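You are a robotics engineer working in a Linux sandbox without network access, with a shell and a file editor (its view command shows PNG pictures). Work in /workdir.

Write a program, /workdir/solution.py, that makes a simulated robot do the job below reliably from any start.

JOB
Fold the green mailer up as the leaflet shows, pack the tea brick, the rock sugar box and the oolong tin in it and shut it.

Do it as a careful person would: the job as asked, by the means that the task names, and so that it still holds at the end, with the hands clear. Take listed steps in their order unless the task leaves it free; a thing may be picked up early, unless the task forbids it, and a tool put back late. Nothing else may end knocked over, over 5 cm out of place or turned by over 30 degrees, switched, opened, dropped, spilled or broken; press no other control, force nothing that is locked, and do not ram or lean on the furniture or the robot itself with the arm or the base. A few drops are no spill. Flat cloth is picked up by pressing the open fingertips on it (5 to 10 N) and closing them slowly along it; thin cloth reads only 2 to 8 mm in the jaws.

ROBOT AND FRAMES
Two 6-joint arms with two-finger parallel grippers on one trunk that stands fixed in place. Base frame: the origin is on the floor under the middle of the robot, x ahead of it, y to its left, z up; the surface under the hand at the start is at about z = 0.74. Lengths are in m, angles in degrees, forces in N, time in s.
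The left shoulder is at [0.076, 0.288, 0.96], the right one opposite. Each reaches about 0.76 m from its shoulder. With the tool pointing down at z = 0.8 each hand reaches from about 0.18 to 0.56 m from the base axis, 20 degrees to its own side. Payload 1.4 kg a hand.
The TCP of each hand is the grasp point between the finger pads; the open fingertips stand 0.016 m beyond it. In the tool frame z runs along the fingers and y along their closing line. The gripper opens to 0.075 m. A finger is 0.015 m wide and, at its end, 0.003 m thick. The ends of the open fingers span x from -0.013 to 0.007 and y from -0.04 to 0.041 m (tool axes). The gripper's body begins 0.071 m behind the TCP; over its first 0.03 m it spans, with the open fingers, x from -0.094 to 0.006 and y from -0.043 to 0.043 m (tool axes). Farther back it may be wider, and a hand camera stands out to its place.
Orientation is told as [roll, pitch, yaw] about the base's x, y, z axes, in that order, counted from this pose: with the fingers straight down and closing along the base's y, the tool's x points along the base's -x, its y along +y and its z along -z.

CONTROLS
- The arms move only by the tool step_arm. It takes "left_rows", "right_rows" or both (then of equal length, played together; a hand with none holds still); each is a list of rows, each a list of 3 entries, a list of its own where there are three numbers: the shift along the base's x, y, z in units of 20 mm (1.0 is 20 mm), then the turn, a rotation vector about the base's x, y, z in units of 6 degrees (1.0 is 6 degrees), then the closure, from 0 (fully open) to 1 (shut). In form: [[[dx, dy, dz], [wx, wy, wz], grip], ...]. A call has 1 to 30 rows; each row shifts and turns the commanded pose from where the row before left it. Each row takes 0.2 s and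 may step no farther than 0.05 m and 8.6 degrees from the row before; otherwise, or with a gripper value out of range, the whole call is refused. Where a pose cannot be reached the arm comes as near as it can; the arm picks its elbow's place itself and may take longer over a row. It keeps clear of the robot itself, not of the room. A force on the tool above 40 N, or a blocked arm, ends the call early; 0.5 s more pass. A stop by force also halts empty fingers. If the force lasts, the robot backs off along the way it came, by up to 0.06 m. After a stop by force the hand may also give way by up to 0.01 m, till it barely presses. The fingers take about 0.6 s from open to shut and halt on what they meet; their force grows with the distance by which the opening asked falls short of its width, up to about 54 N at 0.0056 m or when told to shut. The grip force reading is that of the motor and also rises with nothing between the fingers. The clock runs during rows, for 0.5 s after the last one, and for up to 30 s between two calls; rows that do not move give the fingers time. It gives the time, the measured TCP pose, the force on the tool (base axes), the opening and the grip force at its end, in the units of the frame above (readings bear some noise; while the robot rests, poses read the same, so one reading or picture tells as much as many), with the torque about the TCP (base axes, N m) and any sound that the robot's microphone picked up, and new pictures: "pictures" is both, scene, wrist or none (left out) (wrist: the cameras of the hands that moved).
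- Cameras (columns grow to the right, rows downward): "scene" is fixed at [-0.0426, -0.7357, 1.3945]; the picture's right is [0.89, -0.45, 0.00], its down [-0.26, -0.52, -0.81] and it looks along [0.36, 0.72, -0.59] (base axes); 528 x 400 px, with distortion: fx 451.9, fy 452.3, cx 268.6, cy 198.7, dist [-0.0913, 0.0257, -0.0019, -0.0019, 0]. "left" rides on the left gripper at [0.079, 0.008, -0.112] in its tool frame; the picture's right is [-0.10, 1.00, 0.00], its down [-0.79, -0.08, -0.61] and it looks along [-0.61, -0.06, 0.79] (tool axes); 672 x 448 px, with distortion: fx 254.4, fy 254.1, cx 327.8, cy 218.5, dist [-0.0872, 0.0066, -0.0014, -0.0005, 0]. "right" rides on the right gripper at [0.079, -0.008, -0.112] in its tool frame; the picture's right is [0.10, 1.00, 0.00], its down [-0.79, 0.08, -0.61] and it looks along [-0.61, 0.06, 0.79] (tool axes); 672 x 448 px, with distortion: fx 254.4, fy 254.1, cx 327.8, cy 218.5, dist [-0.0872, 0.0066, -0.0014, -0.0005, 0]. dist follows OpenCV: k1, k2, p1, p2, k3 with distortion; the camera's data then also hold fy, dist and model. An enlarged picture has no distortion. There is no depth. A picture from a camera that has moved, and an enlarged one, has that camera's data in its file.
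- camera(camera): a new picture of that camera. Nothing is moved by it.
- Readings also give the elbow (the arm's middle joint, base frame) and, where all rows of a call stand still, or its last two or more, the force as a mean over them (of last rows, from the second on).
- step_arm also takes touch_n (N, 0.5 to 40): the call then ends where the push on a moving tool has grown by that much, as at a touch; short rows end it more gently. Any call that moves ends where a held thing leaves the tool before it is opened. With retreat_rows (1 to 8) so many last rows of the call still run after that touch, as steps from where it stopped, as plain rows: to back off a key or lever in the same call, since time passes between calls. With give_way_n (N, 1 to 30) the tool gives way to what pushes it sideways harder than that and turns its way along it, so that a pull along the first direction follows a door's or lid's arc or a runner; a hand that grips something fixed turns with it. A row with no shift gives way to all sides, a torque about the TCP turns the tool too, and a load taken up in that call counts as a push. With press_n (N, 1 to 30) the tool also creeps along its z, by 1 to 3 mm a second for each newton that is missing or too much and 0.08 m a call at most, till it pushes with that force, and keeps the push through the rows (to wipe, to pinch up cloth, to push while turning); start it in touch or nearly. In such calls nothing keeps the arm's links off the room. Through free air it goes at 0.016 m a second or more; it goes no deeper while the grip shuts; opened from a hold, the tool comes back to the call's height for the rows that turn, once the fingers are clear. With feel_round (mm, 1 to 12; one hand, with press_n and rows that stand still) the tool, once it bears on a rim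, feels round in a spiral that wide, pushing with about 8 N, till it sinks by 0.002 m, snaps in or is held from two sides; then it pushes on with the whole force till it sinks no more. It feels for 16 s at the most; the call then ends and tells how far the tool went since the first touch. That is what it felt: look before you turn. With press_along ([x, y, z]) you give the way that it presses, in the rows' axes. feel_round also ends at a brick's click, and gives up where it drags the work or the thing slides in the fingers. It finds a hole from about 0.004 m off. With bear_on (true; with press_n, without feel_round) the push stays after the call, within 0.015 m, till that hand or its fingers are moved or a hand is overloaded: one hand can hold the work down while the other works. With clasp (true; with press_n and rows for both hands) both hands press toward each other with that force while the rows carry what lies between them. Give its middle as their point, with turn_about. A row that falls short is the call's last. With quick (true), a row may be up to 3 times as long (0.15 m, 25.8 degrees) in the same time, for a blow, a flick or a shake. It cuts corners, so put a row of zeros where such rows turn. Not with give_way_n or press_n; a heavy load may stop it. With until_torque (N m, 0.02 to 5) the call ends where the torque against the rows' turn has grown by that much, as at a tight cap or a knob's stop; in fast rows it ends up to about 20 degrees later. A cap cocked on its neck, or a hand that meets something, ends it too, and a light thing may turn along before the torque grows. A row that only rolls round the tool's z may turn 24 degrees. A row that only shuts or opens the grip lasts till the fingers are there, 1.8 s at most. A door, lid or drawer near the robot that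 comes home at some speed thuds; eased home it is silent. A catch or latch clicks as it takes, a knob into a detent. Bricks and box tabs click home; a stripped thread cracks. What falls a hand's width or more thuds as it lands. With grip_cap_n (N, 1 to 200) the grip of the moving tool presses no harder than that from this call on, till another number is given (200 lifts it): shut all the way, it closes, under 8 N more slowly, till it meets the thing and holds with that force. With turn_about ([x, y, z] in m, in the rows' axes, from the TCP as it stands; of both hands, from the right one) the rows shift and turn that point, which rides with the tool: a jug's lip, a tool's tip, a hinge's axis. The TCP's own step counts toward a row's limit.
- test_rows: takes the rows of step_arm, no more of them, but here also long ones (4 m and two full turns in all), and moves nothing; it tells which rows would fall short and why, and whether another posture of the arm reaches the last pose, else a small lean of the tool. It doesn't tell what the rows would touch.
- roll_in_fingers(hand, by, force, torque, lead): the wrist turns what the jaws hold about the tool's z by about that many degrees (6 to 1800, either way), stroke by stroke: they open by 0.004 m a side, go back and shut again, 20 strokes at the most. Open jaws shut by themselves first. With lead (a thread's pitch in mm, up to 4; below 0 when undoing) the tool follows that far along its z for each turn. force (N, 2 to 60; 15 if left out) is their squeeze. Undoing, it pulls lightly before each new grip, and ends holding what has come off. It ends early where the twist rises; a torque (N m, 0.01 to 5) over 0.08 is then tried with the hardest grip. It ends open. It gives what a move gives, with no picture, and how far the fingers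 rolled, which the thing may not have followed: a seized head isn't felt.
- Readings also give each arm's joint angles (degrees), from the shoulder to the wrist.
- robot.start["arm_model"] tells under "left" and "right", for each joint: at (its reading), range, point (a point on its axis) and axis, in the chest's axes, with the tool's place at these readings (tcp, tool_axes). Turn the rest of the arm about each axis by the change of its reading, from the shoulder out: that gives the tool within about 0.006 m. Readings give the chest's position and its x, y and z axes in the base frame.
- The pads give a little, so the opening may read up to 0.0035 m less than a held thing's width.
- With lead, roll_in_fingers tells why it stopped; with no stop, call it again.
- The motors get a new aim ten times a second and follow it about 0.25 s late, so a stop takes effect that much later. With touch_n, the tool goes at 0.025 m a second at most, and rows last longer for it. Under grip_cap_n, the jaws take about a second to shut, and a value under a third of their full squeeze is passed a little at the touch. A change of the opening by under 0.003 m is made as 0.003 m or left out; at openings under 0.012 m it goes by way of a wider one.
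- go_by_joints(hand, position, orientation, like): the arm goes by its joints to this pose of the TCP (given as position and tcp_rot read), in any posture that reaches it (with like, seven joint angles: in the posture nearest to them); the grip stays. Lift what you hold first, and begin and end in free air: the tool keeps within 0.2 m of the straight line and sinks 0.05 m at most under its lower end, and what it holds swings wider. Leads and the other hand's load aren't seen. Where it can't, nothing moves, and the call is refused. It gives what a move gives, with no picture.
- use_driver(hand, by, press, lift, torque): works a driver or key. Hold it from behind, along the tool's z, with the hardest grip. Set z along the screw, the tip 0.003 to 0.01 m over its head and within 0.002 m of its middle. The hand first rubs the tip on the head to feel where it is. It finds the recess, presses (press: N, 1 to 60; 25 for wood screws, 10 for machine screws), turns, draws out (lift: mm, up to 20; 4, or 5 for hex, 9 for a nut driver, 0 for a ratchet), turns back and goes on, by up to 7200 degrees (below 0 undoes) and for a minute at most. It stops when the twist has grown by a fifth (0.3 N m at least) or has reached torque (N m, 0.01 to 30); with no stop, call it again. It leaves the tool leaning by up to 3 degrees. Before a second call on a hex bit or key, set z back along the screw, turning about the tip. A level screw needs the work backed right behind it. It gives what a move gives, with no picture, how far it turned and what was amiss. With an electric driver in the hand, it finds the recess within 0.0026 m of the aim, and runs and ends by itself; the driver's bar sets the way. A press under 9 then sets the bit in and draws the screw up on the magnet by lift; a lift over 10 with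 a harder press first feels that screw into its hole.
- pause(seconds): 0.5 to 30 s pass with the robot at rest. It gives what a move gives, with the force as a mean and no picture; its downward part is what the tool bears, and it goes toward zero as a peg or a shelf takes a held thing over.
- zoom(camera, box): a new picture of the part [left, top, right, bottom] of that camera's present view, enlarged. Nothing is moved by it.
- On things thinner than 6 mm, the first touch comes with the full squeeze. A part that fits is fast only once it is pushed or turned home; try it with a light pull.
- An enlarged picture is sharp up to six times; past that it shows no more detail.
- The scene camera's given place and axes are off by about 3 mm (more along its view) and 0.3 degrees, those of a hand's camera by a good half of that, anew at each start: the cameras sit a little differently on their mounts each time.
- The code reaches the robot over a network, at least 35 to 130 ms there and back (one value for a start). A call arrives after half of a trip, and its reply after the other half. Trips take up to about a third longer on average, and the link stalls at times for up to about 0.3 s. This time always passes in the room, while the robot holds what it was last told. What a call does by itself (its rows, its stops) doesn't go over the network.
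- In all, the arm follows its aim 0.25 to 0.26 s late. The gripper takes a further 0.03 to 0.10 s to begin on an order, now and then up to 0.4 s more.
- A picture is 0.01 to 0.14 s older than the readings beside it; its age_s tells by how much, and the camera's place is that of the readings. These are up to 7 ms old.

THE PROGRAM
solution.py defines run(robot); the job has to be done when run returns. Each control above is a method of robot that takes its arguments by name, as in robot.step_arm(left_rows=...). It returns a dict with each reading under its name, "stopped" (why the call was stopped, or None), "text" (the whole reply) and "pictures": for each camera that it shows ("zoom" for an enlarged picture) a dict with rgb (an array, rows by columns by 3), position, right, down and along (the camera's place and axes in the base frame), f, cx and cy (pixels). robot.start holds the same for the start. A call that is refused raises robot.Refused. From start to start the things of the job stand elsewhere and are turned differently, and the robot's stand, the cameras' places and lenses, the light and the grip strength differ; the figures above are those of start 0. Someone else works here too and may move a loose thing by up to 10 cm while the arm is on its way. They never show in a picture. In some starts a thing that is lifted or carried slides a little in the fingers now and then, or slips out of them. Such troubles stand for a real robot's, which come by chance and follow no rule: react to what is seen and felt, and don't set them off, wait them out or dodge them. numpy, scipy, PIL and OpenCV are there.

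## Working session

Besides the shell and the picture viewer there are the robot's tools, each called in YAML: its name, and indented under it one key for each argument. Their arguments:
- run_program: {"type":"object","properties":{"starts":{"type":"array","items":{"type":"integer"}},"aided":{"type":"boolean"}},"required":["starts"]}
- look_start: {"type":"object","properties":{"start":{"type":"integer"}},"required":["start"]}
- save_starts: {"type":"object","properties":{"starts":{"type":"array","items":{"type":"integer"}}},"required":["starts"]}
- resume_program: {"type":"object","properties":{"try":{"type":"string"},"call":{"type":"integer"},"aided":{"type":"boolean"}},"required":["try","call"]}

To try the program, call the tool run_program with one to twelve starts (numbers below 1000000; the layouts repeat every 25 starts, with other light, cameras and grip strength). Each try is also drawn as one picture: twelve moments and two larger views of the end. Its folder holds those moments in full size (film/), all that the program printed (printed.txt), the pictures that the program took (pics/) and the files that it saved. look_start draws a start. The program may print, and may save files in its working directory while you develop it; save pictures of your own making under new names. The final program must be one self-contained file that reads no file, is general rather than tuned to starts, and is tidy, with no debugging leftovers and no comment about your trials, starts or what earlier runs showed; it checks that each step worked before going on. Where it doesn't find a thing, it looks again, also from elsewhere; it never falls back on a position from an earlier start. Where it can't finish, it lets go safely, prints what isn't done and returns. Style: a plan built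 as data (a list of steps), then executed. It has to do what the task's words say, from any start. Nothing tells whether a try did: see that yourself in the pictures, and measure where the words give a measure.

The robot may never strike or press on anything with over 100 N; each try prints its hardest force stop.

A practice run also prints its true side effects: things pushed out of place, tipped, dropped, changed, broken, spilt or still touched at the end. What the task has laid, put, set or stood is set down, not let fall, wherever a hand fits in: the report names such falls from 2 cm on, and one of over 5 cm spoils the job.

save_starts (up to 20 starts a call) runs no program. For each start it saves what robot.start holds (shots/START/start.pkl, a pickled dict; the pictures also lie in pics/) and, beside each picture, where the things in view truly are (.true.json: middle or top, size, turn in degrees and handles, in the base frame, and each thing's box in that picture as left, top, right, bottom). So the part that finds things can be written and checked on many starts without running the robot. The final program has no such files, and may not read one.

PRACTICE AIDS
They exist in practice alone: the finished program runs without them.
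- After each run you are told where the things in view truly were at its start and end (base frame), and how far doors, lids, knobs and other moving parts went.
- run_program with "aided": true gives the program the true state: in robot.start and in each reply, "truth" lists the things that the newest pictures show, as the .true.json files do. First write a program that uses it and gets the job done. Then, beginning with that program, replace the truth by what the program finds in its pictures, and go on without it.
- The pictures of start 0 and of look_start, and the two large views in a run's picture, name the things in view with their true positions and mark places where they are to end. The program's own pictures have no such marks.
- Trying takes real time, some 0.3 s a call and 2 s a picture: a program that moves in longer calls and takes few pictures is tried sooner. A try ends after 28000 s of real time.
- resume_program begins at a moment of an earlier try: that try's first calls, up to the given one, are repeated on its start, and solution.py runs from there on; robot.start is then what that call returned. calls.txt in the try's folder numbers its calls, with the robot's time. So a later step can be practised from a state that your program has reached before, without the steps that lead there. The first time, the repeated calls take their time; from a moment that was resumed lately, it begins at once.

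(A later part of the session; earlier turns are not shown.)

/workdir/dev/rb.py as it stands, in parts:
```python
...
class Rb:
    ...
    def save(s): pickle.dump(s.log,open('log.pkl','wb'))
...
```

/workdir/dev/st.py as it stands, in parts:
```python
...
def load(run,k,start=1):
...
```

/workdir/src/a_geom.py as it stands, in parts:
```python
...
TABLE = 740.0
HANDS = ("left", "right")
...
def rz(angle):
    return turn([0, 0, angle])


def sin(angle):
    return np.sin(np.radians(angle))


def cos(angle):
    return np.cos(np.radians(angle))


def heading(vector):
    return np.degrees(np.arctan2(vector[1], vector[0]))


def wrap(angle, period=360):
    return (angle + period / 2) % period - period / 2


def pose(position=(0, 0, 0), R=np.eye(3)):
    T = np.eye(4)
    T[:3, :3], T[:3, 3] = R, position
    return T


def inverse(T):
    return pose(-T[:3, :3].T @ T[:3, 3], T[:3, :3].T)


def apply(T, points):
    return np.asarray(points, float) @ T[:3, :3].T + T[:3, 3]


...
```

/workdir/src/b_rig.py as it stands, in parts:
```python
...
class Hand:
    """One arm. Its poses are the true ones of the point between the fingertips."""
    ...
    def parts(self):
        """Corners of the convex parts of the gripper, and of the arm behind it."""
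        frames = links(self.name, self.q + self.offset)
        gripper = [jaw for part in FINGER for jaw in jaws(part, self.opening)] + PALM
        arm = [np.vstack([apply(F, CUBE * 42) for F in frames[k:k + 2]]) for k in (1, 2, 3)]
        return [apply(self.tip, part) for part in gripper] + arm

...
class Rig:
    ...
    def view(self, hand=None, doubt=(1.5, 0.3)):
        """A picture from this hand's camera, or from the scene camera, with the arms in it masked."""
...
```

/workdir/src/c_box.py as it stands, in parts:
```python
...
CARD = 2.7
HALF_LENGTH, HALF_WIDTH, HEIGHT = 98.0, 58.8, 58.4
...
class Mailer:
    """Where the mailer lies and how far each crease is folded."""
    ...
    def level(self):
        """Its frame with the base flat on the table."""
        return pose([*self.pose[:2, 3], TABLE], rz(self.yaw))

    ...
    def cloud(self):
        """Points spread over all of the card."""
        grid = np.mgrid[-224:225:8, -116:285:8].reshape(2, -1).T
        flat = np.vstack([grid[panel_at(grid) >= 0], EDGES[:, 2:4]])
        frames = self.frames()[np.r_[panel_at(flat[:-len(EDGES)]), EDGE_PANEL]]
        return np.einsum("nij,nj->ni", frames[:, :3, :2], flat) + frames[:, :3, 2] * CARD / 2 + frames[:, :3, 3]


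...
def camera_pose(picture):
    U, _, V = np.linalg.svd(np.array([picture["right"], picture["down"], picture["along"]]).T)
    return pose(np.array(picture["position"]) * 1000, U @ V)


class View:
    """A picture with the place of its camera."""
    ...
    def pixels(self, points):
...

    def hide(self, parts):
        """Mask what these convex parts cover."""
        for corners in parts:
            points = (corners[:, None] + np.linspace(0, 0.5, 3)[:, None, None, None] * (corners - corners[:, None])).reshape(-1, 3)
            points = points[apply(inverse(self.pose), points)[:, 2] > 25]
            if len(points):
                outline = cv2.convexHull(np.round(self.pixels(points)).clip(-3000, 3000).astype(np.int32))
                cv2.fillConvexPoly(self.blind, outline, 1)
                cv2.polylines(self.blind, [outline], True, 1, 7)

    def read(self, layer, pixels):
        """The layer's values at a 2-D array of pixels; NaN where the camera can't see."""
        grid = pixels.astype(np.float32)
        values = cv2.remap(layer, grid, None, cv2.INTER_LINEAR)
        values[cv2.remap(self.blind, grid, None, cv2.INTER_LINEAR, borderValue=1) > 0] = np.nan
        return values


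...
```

View /workdir/view/a.png

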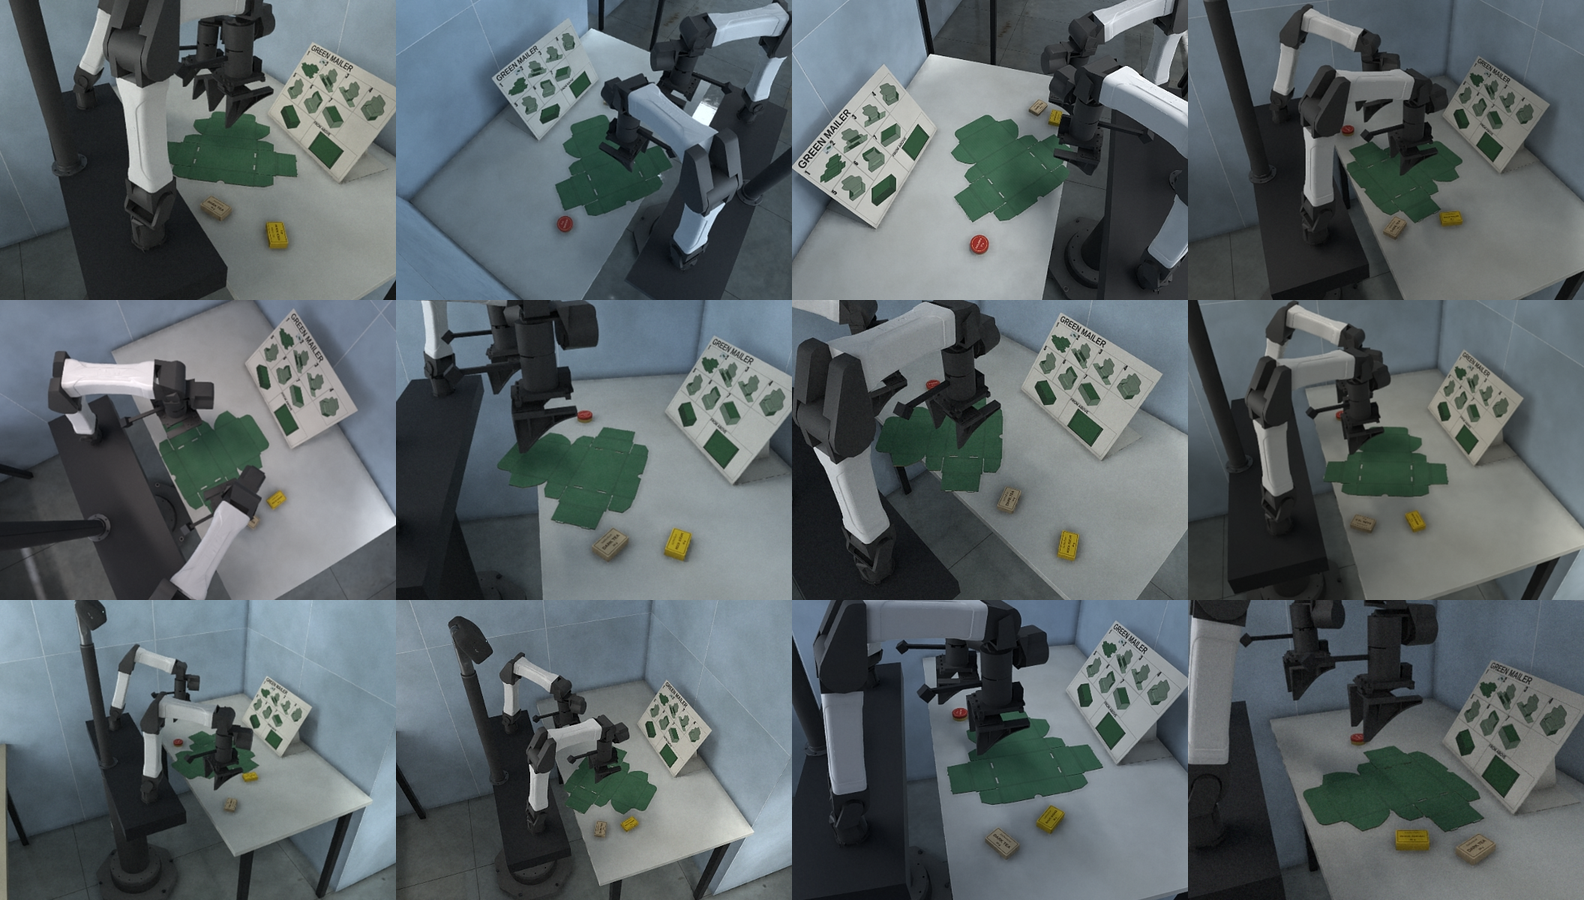

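```bash
cd /workdir && cat dev/mock.py; cat > /tmp/it.py <<'EOF'
import json,glob,pickle,numpy as np,cv2
G={}
exec(''.join(open(f).read() for f in sorted(glob.glob('/workdir/src/[a-d]*.py'))),G); globals().update(G)
for k in range(25):
    T={}
    for c in ('scene','left','right'):
        t=json.load(open(f'/workdir/shots/{k}/pics/000_{c}.true.json')); t=t['things'] if isinstance(t,dict) else t
        T.update({x['name']:x for x in t})
    g=T['green mailer']; m=Mailer(pose([g['centre'][0]*1e3,g['centre'][1]*1e3,740],rz(g['yaw']))); cl=m.cloud()
    s=f"{k:2d} box {g['centre'][0]*1e3:.0f},{g['centre'][1]*1e3:.0f},{g['yaw']:.0f} "
    for n in ('tea brick','rock sugar box','oolong tin'):
        if n in T:
            x=T[n];p=np.array(x['centre'])*1e3
            s+=f"| {n[:4]} {p[0]:.0f},{p[1]:.0f},{x['yaw']:.0f} {[round(v*1e3) for v in x['size']]} d{np.linalg.norm(cl[:,:2]-p[:2],axis=1).min():.0f} "
        else: s+='| ? '
    print(s,[n for n in T if 'mailer' not in n and n not in ('tea brick','rock sugar box','oolong tin')])
EOF
python3 /tmp/it.py
```

```text
"""mock.py K : run solution.py on a perfect kinematic robot with drawn pictures (no physics)."""
import sys,pickle,os,json,glob,numpy as np
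from scipy.spatial.transform import Rotation as Rot
import runpy
NS=runpy.run_path('/workdir/solution.py');globals().update({k:v for k,v in NS.items() if not k.startswith('__')});run.__globals__['MOCK']=True
class Mock:
    class Refused(Exception): pass
    def __init__(s,k):
        s.start=pickle.load(open(f'/workdir/shots/{k}/start.pkl','rb'));s.H={h:Hand(h,s.start) for h in HANDS}
        s.T={h:s.H[h].reading for h in HANDS};s.g={h:0 for h in HANDS};s.rows=0;s.pics=0
        s.things={x['name']:x for f in glob.glob(f'/workdir/shots/{k}/pics/*.true.json') for x in json.load(open(f))['things']}
        if RESUME:
            for h,d in zip(HANDS,pickle.loads(base64.b64decode(RESUME))['hands']): s.T[h]=d['command'];s.g[h]=d['way'][2]
    def rep(s):
        r={'stopped':None,'text':''}
        for h in HANDS:
            r[h+'_position']=s.T[h][:3,3]/1e3;r[h+'_tcp_rot']=Rot.from_matrix(s.T[h][:3,:3]@DOWN).as_euler('xyz',degrees=True)
            r[h+'_gripper_width']=max(.075*(1-s.g[h]),.002);r[h+'_ft_force']=np.zeros(3)
        return r
    def step_arm(s,**k):
        for i in range(30):
            for h in HANDS:
                R=k.get(h+'_rows',[])
                if i<len(R):
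                    d,w,s.g[h]=R[i];s.rows+=1
                    if np.linalg.norm(d)>2.5 or np.linalg.norm(w)*6>8.6: print('ROW TOO LONG',h,i,R[i])
                    s.T[h]=pose(s.T[h][:3,3]+20*np.array(d),turn(6*np.array(w))@s.T[h][:3,:3])
                    if joints_for(h,s.T[h])[1]<-1: print('LIMIT',h,joints_for(h,s.T[h]))
            d=np.linalg.norm(apply(s.T['left'],[-44,0,-120])-apply(s.T['right'],[-44,0,-120]))
            if CHECK and i<len(k.get('left_rows',k.get('right_rows'))): s.check()
            if d<135 and i<len(k.get('left_rows',k.get('right_rows'))): print('CLOSE %.0f'%d,end=' ')
        return s.rep()
    def camera(s,camera):
        s.pics+=1;c=dict(s.start['pictures'][camera])
        if camera!='scene':
            W=s.T[camera]@s.H[camera].eye;c.update(position=W[:3,3]/1e3,right=W[:3,0],down=W[:3,1],along=W[:3,2])
        if DRAW:
            g=s.things['green mailer'];m=Mailer(pose([g['centre'][0]*1e3,g['centre'][1]*1e3,TABLE],rz(g['yaw'])))
            v=View(c,camera_pose(c),(1,1));im=np.full(c['rgb'].shape,170,np.uint8)
            for p,F in zip(PANELS,m.frames()):
                o=np.array([(*q[:2],CARD) for q in p.outline]);o=np.vstack([np.linspace(a,b,8) for a,b in zip(o,np.roll(o,-1,0))])
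                cv2.fillPoly(im,[np.round(v.pixels(apply(F,o))*8).astype(np.int32)],(40,100,60),cv2.LINE_AA,3)
            c['rgb']=im
        return {'pictures':{camera:c}}
    def zoom(s,**k): return {'pictures':{'zoom':s.start['pictures']['scene']}}
    def __getattr__(s,n): return lambda **k:s.rep()
CHECK=False
DRAW=not RESUME;MOCK=True
os.chdir('/tmp')
for k in sys.argv[1:]:
    m=Mock(int(k));run(m);print('rows',m.rows,'pics',m.pics)
 0 box 400,-20,-37 | tea  267,-202,-67 [70, 45, 18] d108 | rock 354,-346,63 [66, 42, 20] d178 | oolo 271,373,-1 [53, 53, 21] d205  []
 1 box 440,-79,1 | tea  369,-382,-7 [70, 45, 18] d184 | rock 478,-285,-161 [66, 42, 20] d89 | oolo 355,316,75 [53, 53, 21] d114  []
 2 box 373,136,-124 | tea  568,-159,-163 [70, 45, 18] d77 | rock 437,-325,177 [66, 42, 20] d235 | oolo 417,387,107 [53, 53, 21] d53  []
 3 box 333,-35,-59 | tea  303,-259,-54 [70, 45, 18] d50 | rock 617,-127,-76 [66, 42, 20] d88 | oolo 358,308,122 [53, 53, 21] d144  []
 4 box 446,29,-128 | tea  437,-287,-113 [70, 45, 18] d117 | rock 363,-252,88 [66, 42, 20] d77 | oolo 494,299,-98 [53, 53, 21] d79  []
 5 box 377,-43,-78 | tea  302,-269,37 [70, 45, 18] d60 | rock 480,-301,-15 [66, 42, 20] d51 | oolo 312,277,112 [53, 53, 21] d105  []
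 6 box 406,-4,-107 | tea  388,-309,-31 [70, 45, 18] d80 | rock 511,-383,25 [66, 42, 20] d195 | oolo 313,193,-149 [53, 53, 21] d46  []
 7 box 363,63,-88 | tea  432,-210,-64 [70, 45, 18] d56 | rock 558,-197,8 [66, 42, 20] d129 | oolo 446,309,-52 [53, 53, 21] d46  []
 8 box 512,-31,64 | tea  487,-304,40 [70, 45, 18] d58 | rock 629,-330,55 [66, 42, 20] d152 | oolo 509,254,13 [53, 53, 21] d83  []
 9 box 407,-121,46 | tea  253,-483,114 [70, 45, 18] d172 | rock 342,-539,-129 [66, 42, 20] d229 | oolo 388,177,48 [53, 53, 21] d66  []
10 box 506,-41,45 | tea  427,-316,25 [70, 45, 18] d91 | rock 437,-512,30 [66, 42, 20] d283 | oolo 579,237,-28 [53, 53, 21] d96  []
11 box 522,44,131 | tea  416,-421,-141 [70, 45, 18] d229 | rock 409,-306,76 [66, 42, 20] d118 | oolo 494,278,-25 [53, 53, 21] d57  []
12 box 436,-62,-20 | tea  296,-271,143 [70, 45, 18] d127 | rock 453,-312,-87 [66, 42, 20] d112 | oolo 360,334,-117 [53, 53, 21] d147  []
13 box 446,-67,-168 | tea  294,-229,18 [70, 45, 18] d43 | rock 522,-408,-117 [66, 42, 20] d65 | oolo 327,201,-40 [53, 53, 21] d169  []
14 box 548,28,107 | tea  394,-370,-131 [70, 45, 18] d207 | rock 568,-237,-9 [66, 42, 20] d40 | oolo 360,180,-128 [53, 53, 21] d63  []
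15 box 461,-22,-44 | tea  340,-262,70 [70, 45, 18] d139 | rock 603,-291,100 [66, 42, 20] d82 | oolo 339,242,-99 [53, 53, 21] d74  []
16 box 442,-153,155 | tea  260,-452,82 [70, 45, 18] d64 | rock 539,-464,-132 [66, 42, 20] d90 | oolo 409,247,-137 [53, 53, 21] d246  []
17 box 404,-38,-138 | tea  320,-328,63 [70, 45, 18] d113 | rock 447,-344,16 [66, 42, 20] d61 | oolo 413,443,-146 [53, 53, 21] d309  []
18 box 556,166,119 | tea  461,-232,132 [70, 45, 18] d180 | rock 353,-258,75 [66, 42, 20] d222 | oolo 487,450,0 [53, 53, 21] d67  []
19 box 470,36,-160 | tea  388,-351,93 [70, 45, 18] d145 | rock 477,-402,-62 [66, 42, 20] d151 | oolo 354,263,-151 [53, 53, 21] d135  []
20 box 387,25,-178 | tea  554,-354,33 [70, 45, 18] d132 | rock 374,-383,-19 [66, 42, 20] d123 | oolo 314,211,109 [53, 53, 21] d71  []
21 box 492,-70,2 | tea  368,-311,-57 [70, 45, 18] d123 | rock 500,-269,40 [66, 42, 20] d83 | oolo 342,217,-101 [53, 53, 21] d63  []
22 box 460,82,-33 | tea  331,-412,-42 [70, 45, 18] d372 | rock 460,-351,-151 [66, 42, 20] d273 | oolo 333,331,96 [53, 53, 21] d90  []
23 box 543,-89,94 | tea  528,-390,16 [70, 45, 18] d75 | rock 425,-316,-23 [66, 42, 20] d77 | oolo 487,207,97 [53, 53, 21] d75  []
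24 box 373,-167,-84 | tea  636,-333,62 [70, 45, 18] d68 | rock 321,-464,-94 [66, 42, 20] d76 | oolo 360,150,-103 [53, 53, 21] d93  []
```

```bash
cd /workdir && cat > /tmp/col.py <<'EOF'
import json,glob,pickle,numpy as np,cv2
from PIL import Image
G={}
exec(''.join(open(f).read() for f in sorted(glob.glob('/workdir/src/[a-d]*.py'))),G); globals().update(G)
R={};crops=[]
for k in range(25):
    st=pickle.load(open(f'/workdir/shots/{k}/start.pkl','rb'))
    for c in ('scene','left','right'):
        t=json.load(open(f'/workdir/shots/{k}/pics/000_{c}.true.json'))['things']
        rgb=cv2.GaussianBlur(st['pictures'][c]['rgb'].astype(np.float32),(0,0),.7)
        mean=rgb.mean(2); white=np.median(rgb[mean>np.percentile(mean,70)],0); white/=white.mean()
        n=rgb/white; mm=n.mean(2)+12
        warm=(n[...,0]-n[...,2])/mm; red=(n[...,0]-n[...,1])/mm
        for x in t:
            if 'mailer' in x['name'] or 'box' not in x: continue
            l,u,r,b=x['box']
            if min(r-l,b-u)<8: continue
            w=warm[u:b,l:r]; sel=w>max(0.5*np.percentile(w,90),0.1)
            if sel.sum()<30: continue
            ring=warm[max(u-10,0):b+10,max(l-10,0):r+10]
            R.setdefault(x['name'],[]).append((np.median(w[sel]),np.median(red[u:b,l:r][sel]),np.percentile(ring,25),k,c))
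            if c!='scene' and len(crops)<24:
                cx,cy=(l+r)//2,(u+b)//2; p=np.pad(st['pictures'][c]['rgb'],((60,60),(60,60),(0,0)))
                crops.append(cv2.resize(p[cy+15:cy+105,cx+15:cx+105],None,fx=2,fy=2))
for n,v in R.items():
    a=np.array([x[:3] for x in v]); print(n,len(v),'\n',np.round(np.percentile(a,[0,10,50,90,100],axis=0).T,2))
while len(crops)%8: crops.append(crops[0]*0)
Image.fromarray(np.vstack([np.hstack(crops[i:i+8]) for i in range(0,len(crops),8)])).save('/workdir/view/a.png')
EOF
python3 /tmp/col.py
```

```text
Traceback (most recent call last):
  File "/tmp/col.py", line 18, in <module>
    w=warm[u:b,l:r]; sel=w>max(0.5*np.percentile(w,90),0.1)
                                   ~~~~~~~~~~~~~^^^^^^
IndexError: index -1 is out of bounds for axis 0 with size 0
```

View /workdir/view/a.png

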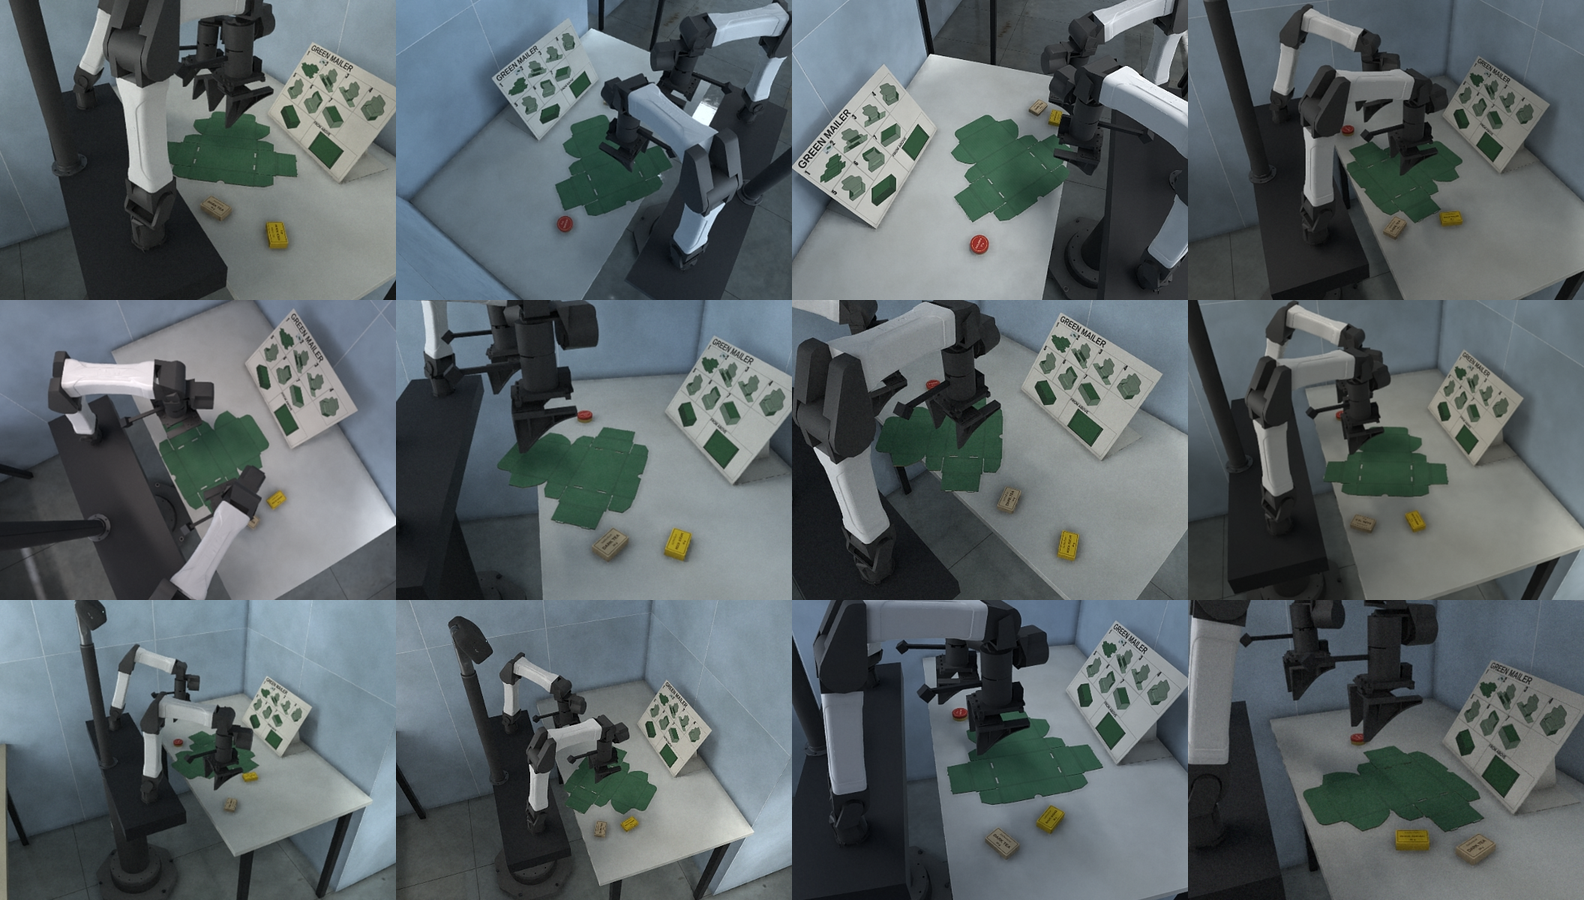

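```bash
cd /workdir && sed -i 's/l,u,r,b=x\[.box.\]/l,u,r,b=np.clip(x["box"],0,[rgb.shape[1],rgb.shape[0]]*2)/' /tmp/col.py && python3 /tmp/col.py
```

```text
tea brick 72 
 [[ 0.23  0.27  0.3   0.34  0.39]
 [ 0.09  0.1   0.13  0.15  0.18]
 [-0.04 -0.01  0.02  0.06  0.12]]
rock sugar box 67 
 [[ 0.6   0.95  1.01  1.05  1.09]
 [ 0.17  0.2   0.22  0.26  0.3 ]
 [-0.08 -0.    0.02  0.09  0.14]]
oolong tin 67 
 [[ 0.68  0.75  0.89  1.01  1.06]
 [ 0.59  0.67  0.81  0.9   0.96]
 [-0.04 -0.03  0.01  0.06  0.1 ]]
```

View /workdir/view/a.png

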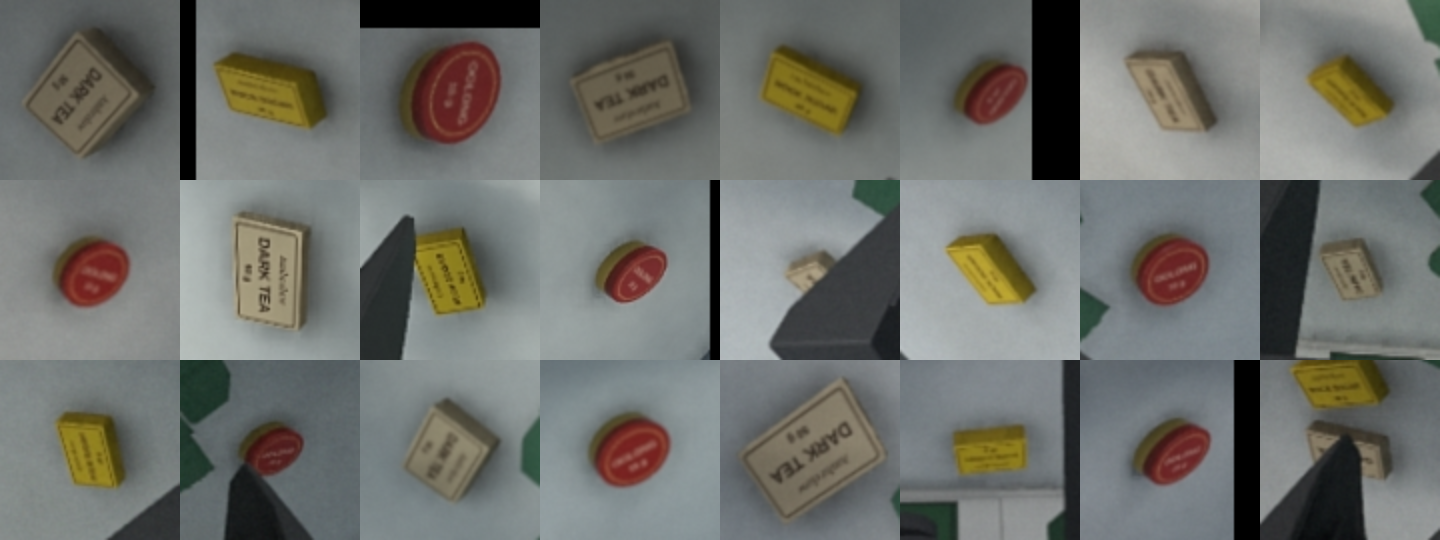

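```bash
cd /workdir && cat > src/d_things.py <<'EOF'
# ---------------------------------------------------------------- finding the things to pack

# size; the ranges of red over blue and of red over green that it shows; the height where that colour begins;
# the turn after which it looks the same; where along the box it is to lie
Item = namedtuple("Item", "name size warm red shown symmetry slot")
BRICK = Item("tea brick", (70, 45, 18), (0.16, 0.5), (0.02, 0.3), 0, 180, 4)
SUGAR = Item("rock sugar box", (66, 42, 20), (0.5, 3), (0.02, 0.42), 0, 180, 54)
TIN = Item("oolong tin", (53, 53, 21), (0.3, 3), (0.42, 3), 11, 20, -50)
ITEMS = (BRICK, SUGAR, TIN)
Spot = namedtuple("Spot", "place support")


def body(item, bottom=0):
    """Points round the item's top and bottom, from the middle of its foot."""
    length, width, height = item.size
    turns = np.arange(0, 360, 15)
    rim = np.stack([cos(turns), sin(turns)], 1)
    if item.symmetry == 180:
        rim /= abs(rim).max(1)[:, None]
    return np.array([(x * length / 2, y * width / 2, z) for x, y in rim for z in (bottom, height)])


def coloured(item, view):
    """The parts of the picture that have the item's colour, with the bare table taken for white."""
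    grid = np.mgrid[340:640:12, -480:480:12, TABLE:TABLE + 1].reshape(3, -1, 1).transpose(2, 1, 0)
    table = view.read(view.rgb, view.pixels(grid))[0]
    table = table[~np.isnan(table[:, 0])]
    if len(table) < 20:
        return np.zeros(view.blind.shape, np.uint8)
    white = np.median(table[table.min(1) >= np.percentile(table.min(1), 70)], axis=0)
    rgb = view.rgb * white.mean() / (white + 1e-3)
    warm, red = ((rgb[..., 0] - rgb[..., k]) / (rgb.mean(2) + 12) for k in (2, 1))
    mask = (item.warm[0] < warm) & (warm < item.warm[1]) & (item.red[0] < red) & (red < item.red[1])
    size = int(np.clip(3 * view.picture["f"] / (view.pose[2, 3] - TABLE), 1, 4)) * 2 + 1
    mask = cv2.morphologyEx(mask.astype(np.uint8), cv2.MORPH_CLOSE, np.ones((3, 3), np.uint8))
    return cv2.morphologyEx(mask, cv2.MORPH_OPEN, cv2.getStructuringElement(cv2.MORPH_ELLIPSE, (size, size)))


def spot_item(item, view, mailer):
    """Fit the outline of the item, lying flat, to the patches of its colour. Gives the best Spot, or None."""
    spots, corners, eye = [], body(item, item.shown), view.pose[:3, 3]

    def lying(x):
        floor = TABLE + CARD * is_within(mailer, [x[0], x[1], TABLE])
        return pose([x[0], x[1], floor], rz(x[2]))

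    def outline(x):
        local = apply(inverse(view.pose) @ lying(x), corners)
        return cv2.convexHull((view.picture["f"] * local[:, :2] / local[:, 2:].clip(1)).astype(np.float32))[:, 0]

    def beyond(x, points):
        hull = outline(x).astype(float)
        sides = np.roll(hull, -1, 0) - hull
        normals = sides[:, ::-1] * [1, -1] / (np.linalg.norm(sides, axis=1)[:, None] + 1e-9)
        return (points @ normals.T - (hull * normals).sum(1))[:, np.linalg.norm(sides, axis=1) > 0.5].max(1) + 0.5

    for contour in cv2.findContours(coloured(item, view), cv2.RETR_EXTERNAL, cv2.CHAIN_APPROX_NONE)[0]:
        points = view.undistorted(contour[:, 0])
        ray = view.pose[:3, :3] @ [*points.mean(0), view.picture["f"]]
        x, y, _ = eye + ray * (TABLE + 0.7 * item.size[2] - eye[2]) / min(ray[2], -1)
        if len(points) < 24 or not (150 < x < 760 and abs(y) < 700):
            continue
        share = cv2.contourArea(points.astype(np.float32)) / cv2.contourArea(outline([x, y, 0]))
        points = points[view.read(view.blind, contour.transpose(1, 0, 2))[0] == 0][::2]
        if not 0.35 < share < 1.7 or len(points) < 10:
            continue
        fit = min((least_squares(beyond, [x, y, yaw], args=(points,), loss="cauchy", diff_step=1e-4, max_nfev=15)
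                   for yaw in np.arange(100, 100 + item.symmetry, 45)), key=lambda fit: fit.cost)
        hull, matched = outline(fit.x), points[abs(fit.fun) < 1.2 + 0.006 * len(points)]
        if 2 * len(matched) > 0.5 * cv2.arcLength(hull, True) and len(matched) > 0.6 * len(points):
            spots.append(Spot(lying(fit.x), len(matched)))
    return max(spots, key=lambda spot: spot.support, default=None)


def is_within(mailer, points, margin=0):
    """Whether all these points are over the mailer's base, this far from its creases."""
    return bool((abs(apply(inverse(mailer.level()), points)[..., :2]) < np.array([HALF_LENGTH, HALF_WIDTH]) - margin).all())


EOF
python3 - <<'EOF'
s=open('/workdir/src/c_box.py').read()
s=s.replace('''    def hide(self, parts):''','''    def undistorted(self, pixels):
        """Where these pixels would lie, from the picture's centre, without the lens's distortion."""
        c = self.picture
        lens = np.array([[c["f"], 0, c["cx"]], [0, c.get("fy", c["f"]), c["cy"]], [0, 0, 1]])
        return c["f"] * cv2.undistortPoints(pixels[:, None].astype(float), lens, np.array(c.get("dist") or [0.0] * 5))[:, 0]

    def hide(self, parts):''')
open('/workdir/src/c_box.py','w').write(s)
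EOF
cat > dev/items.py <<'EOF'
import json,glob,pickle,numpy as np,cv2,time
G={}
exec(''.join(open(f).read() for f in sorted(glob.glob('/workdir/src/[a-d]*.py'))),G); globals().update(G)
far=Mailer(pose([5000,0,740]));E={};t0=time.time()
for k in range(25):
    st=pickle.load(open(f'/workdir/shots/{k}/start.pkl','rb')); H=[Hand(h,st) for h in HANDS]
    T={c:{x['name']:x for x in json.load(open(f'/workdir/shots/{k}/pics/000_{c}.true.json'))['things']} for c in ('scene','left','right')}
    A={n:x for t in T.values() for n,x in t.items()}
    for c in T:
        p=st['pictures'][c]; v=View(p,camera_pose(p),(1,1))
        for h in H: v.hide(h.parts()[:5] if h.name==c else h.parts())
        for it in ITEMS:
            s=spot_item(it,v,far); t=A[it.name]; seen='box' in T[c].get(it.name,{})
            if s is None:
                if seen:
                    b=T[c][it.name]['box']; cx,cy=(b[0]+b[2])//2,(b[1]+b[3])//2
                    ins=b[0]>0 and b[1]>0 and b[2]<v.blind.shape[1] and b[3]<v.blind.shape[0]
                    if ins and v.blind[b[1]:b[3],b[0]:b[2]].mean()<0.1: print('miss',k,c,it.name,b)
                continue
            d=np.linalg.norm(s.place[:2,3]-np.array(t['centre'][:2])*1e3); a=abs(wrap(heading(s.place[:,0])-t['yaw'],180))*(it is not TIN)
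            E.setdefault((c=='scene',it.name),[]).append((d,a))
            if d>(12 if c=='scene' else 60) or a>15: print('bad',k,c,it.name,round(d),round(a),s.support)
for k,v in E.items(): print(k,len(v),np.round(np.percentile(v,[50,90,100],axis=0).T,1).tolist())
print(time.time()-t0)
EOF
python3 -c "
import pickle;st=pickle.load(open('/workdir/shots/0/start.pkl','rb'));print(type(st['pictures']['left']['dist']))"; python3 dev/items.py
```

```text
<class 'numpy.ndarray'>Traceback (most recent call last):
  File "/workdir/dev/items.py", line 13, in <module>
    s=spot_item(it,v,far); t=A[it.name]; seen='box' in T[c].get(it.name,{})
  File "<string>", line 804, in spot_item
  File "<string>", line 547, in undistorted
ValueError: The truth value of an array with more than one element is ambiguous. Use a.any() or a.all()
```

```bash
cd /workdir && ls && wc -l src/*.py dev/*.py
```

```text
dev
pics
runs
shots
solution.py
src
start0
view
   148 src/a_geom.py
   240 src/b_rig.py
   271 src/c_box.py
    87 src/d_look.py
    79 src/d_things.py
    75 src/e_job.py
    54 src/f_lay.py
   173 src/g_walls.py
   210 src/h_sides.py
   183 src/j_close.py
    49 src/z_plan.py
    47 dev/base.py
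    13 dev/build.py
    15 dev/cal0.py
    35 dev/cal1.py
    33 dev/cal2.py
    28 dev/clr.py
    14 dev/e1.py
    24 dev/e10.py
     7 dev/e11.py
    23 dev/e2.py
    11 dev/e3.py
    25 dev/e4.py
    30 dev/e5.py
    33 dev/e6.py
    29 dev/e7.py
    27 dev/e8.py
    42 dev/e9.py
   151 dev/hooks.py
    24 dev/items.py
   100 dev/kin.py
    23 dev/kin0.py
    14 dev/lay.py
    51 dev/mock.py
    11 dev/mont.py
    74 dev/rb.py
    17 dev/rect.py
    19 dev/rect2.py
    10 dev/st.py
    20 dev/stiff.py
    16 dev/summ.py
     1 dev/t.py
    14 dev/x1.py
    21 dev/x2.py
    34 dev/x3.py
    15 dev/x4.py
  2620 total
```

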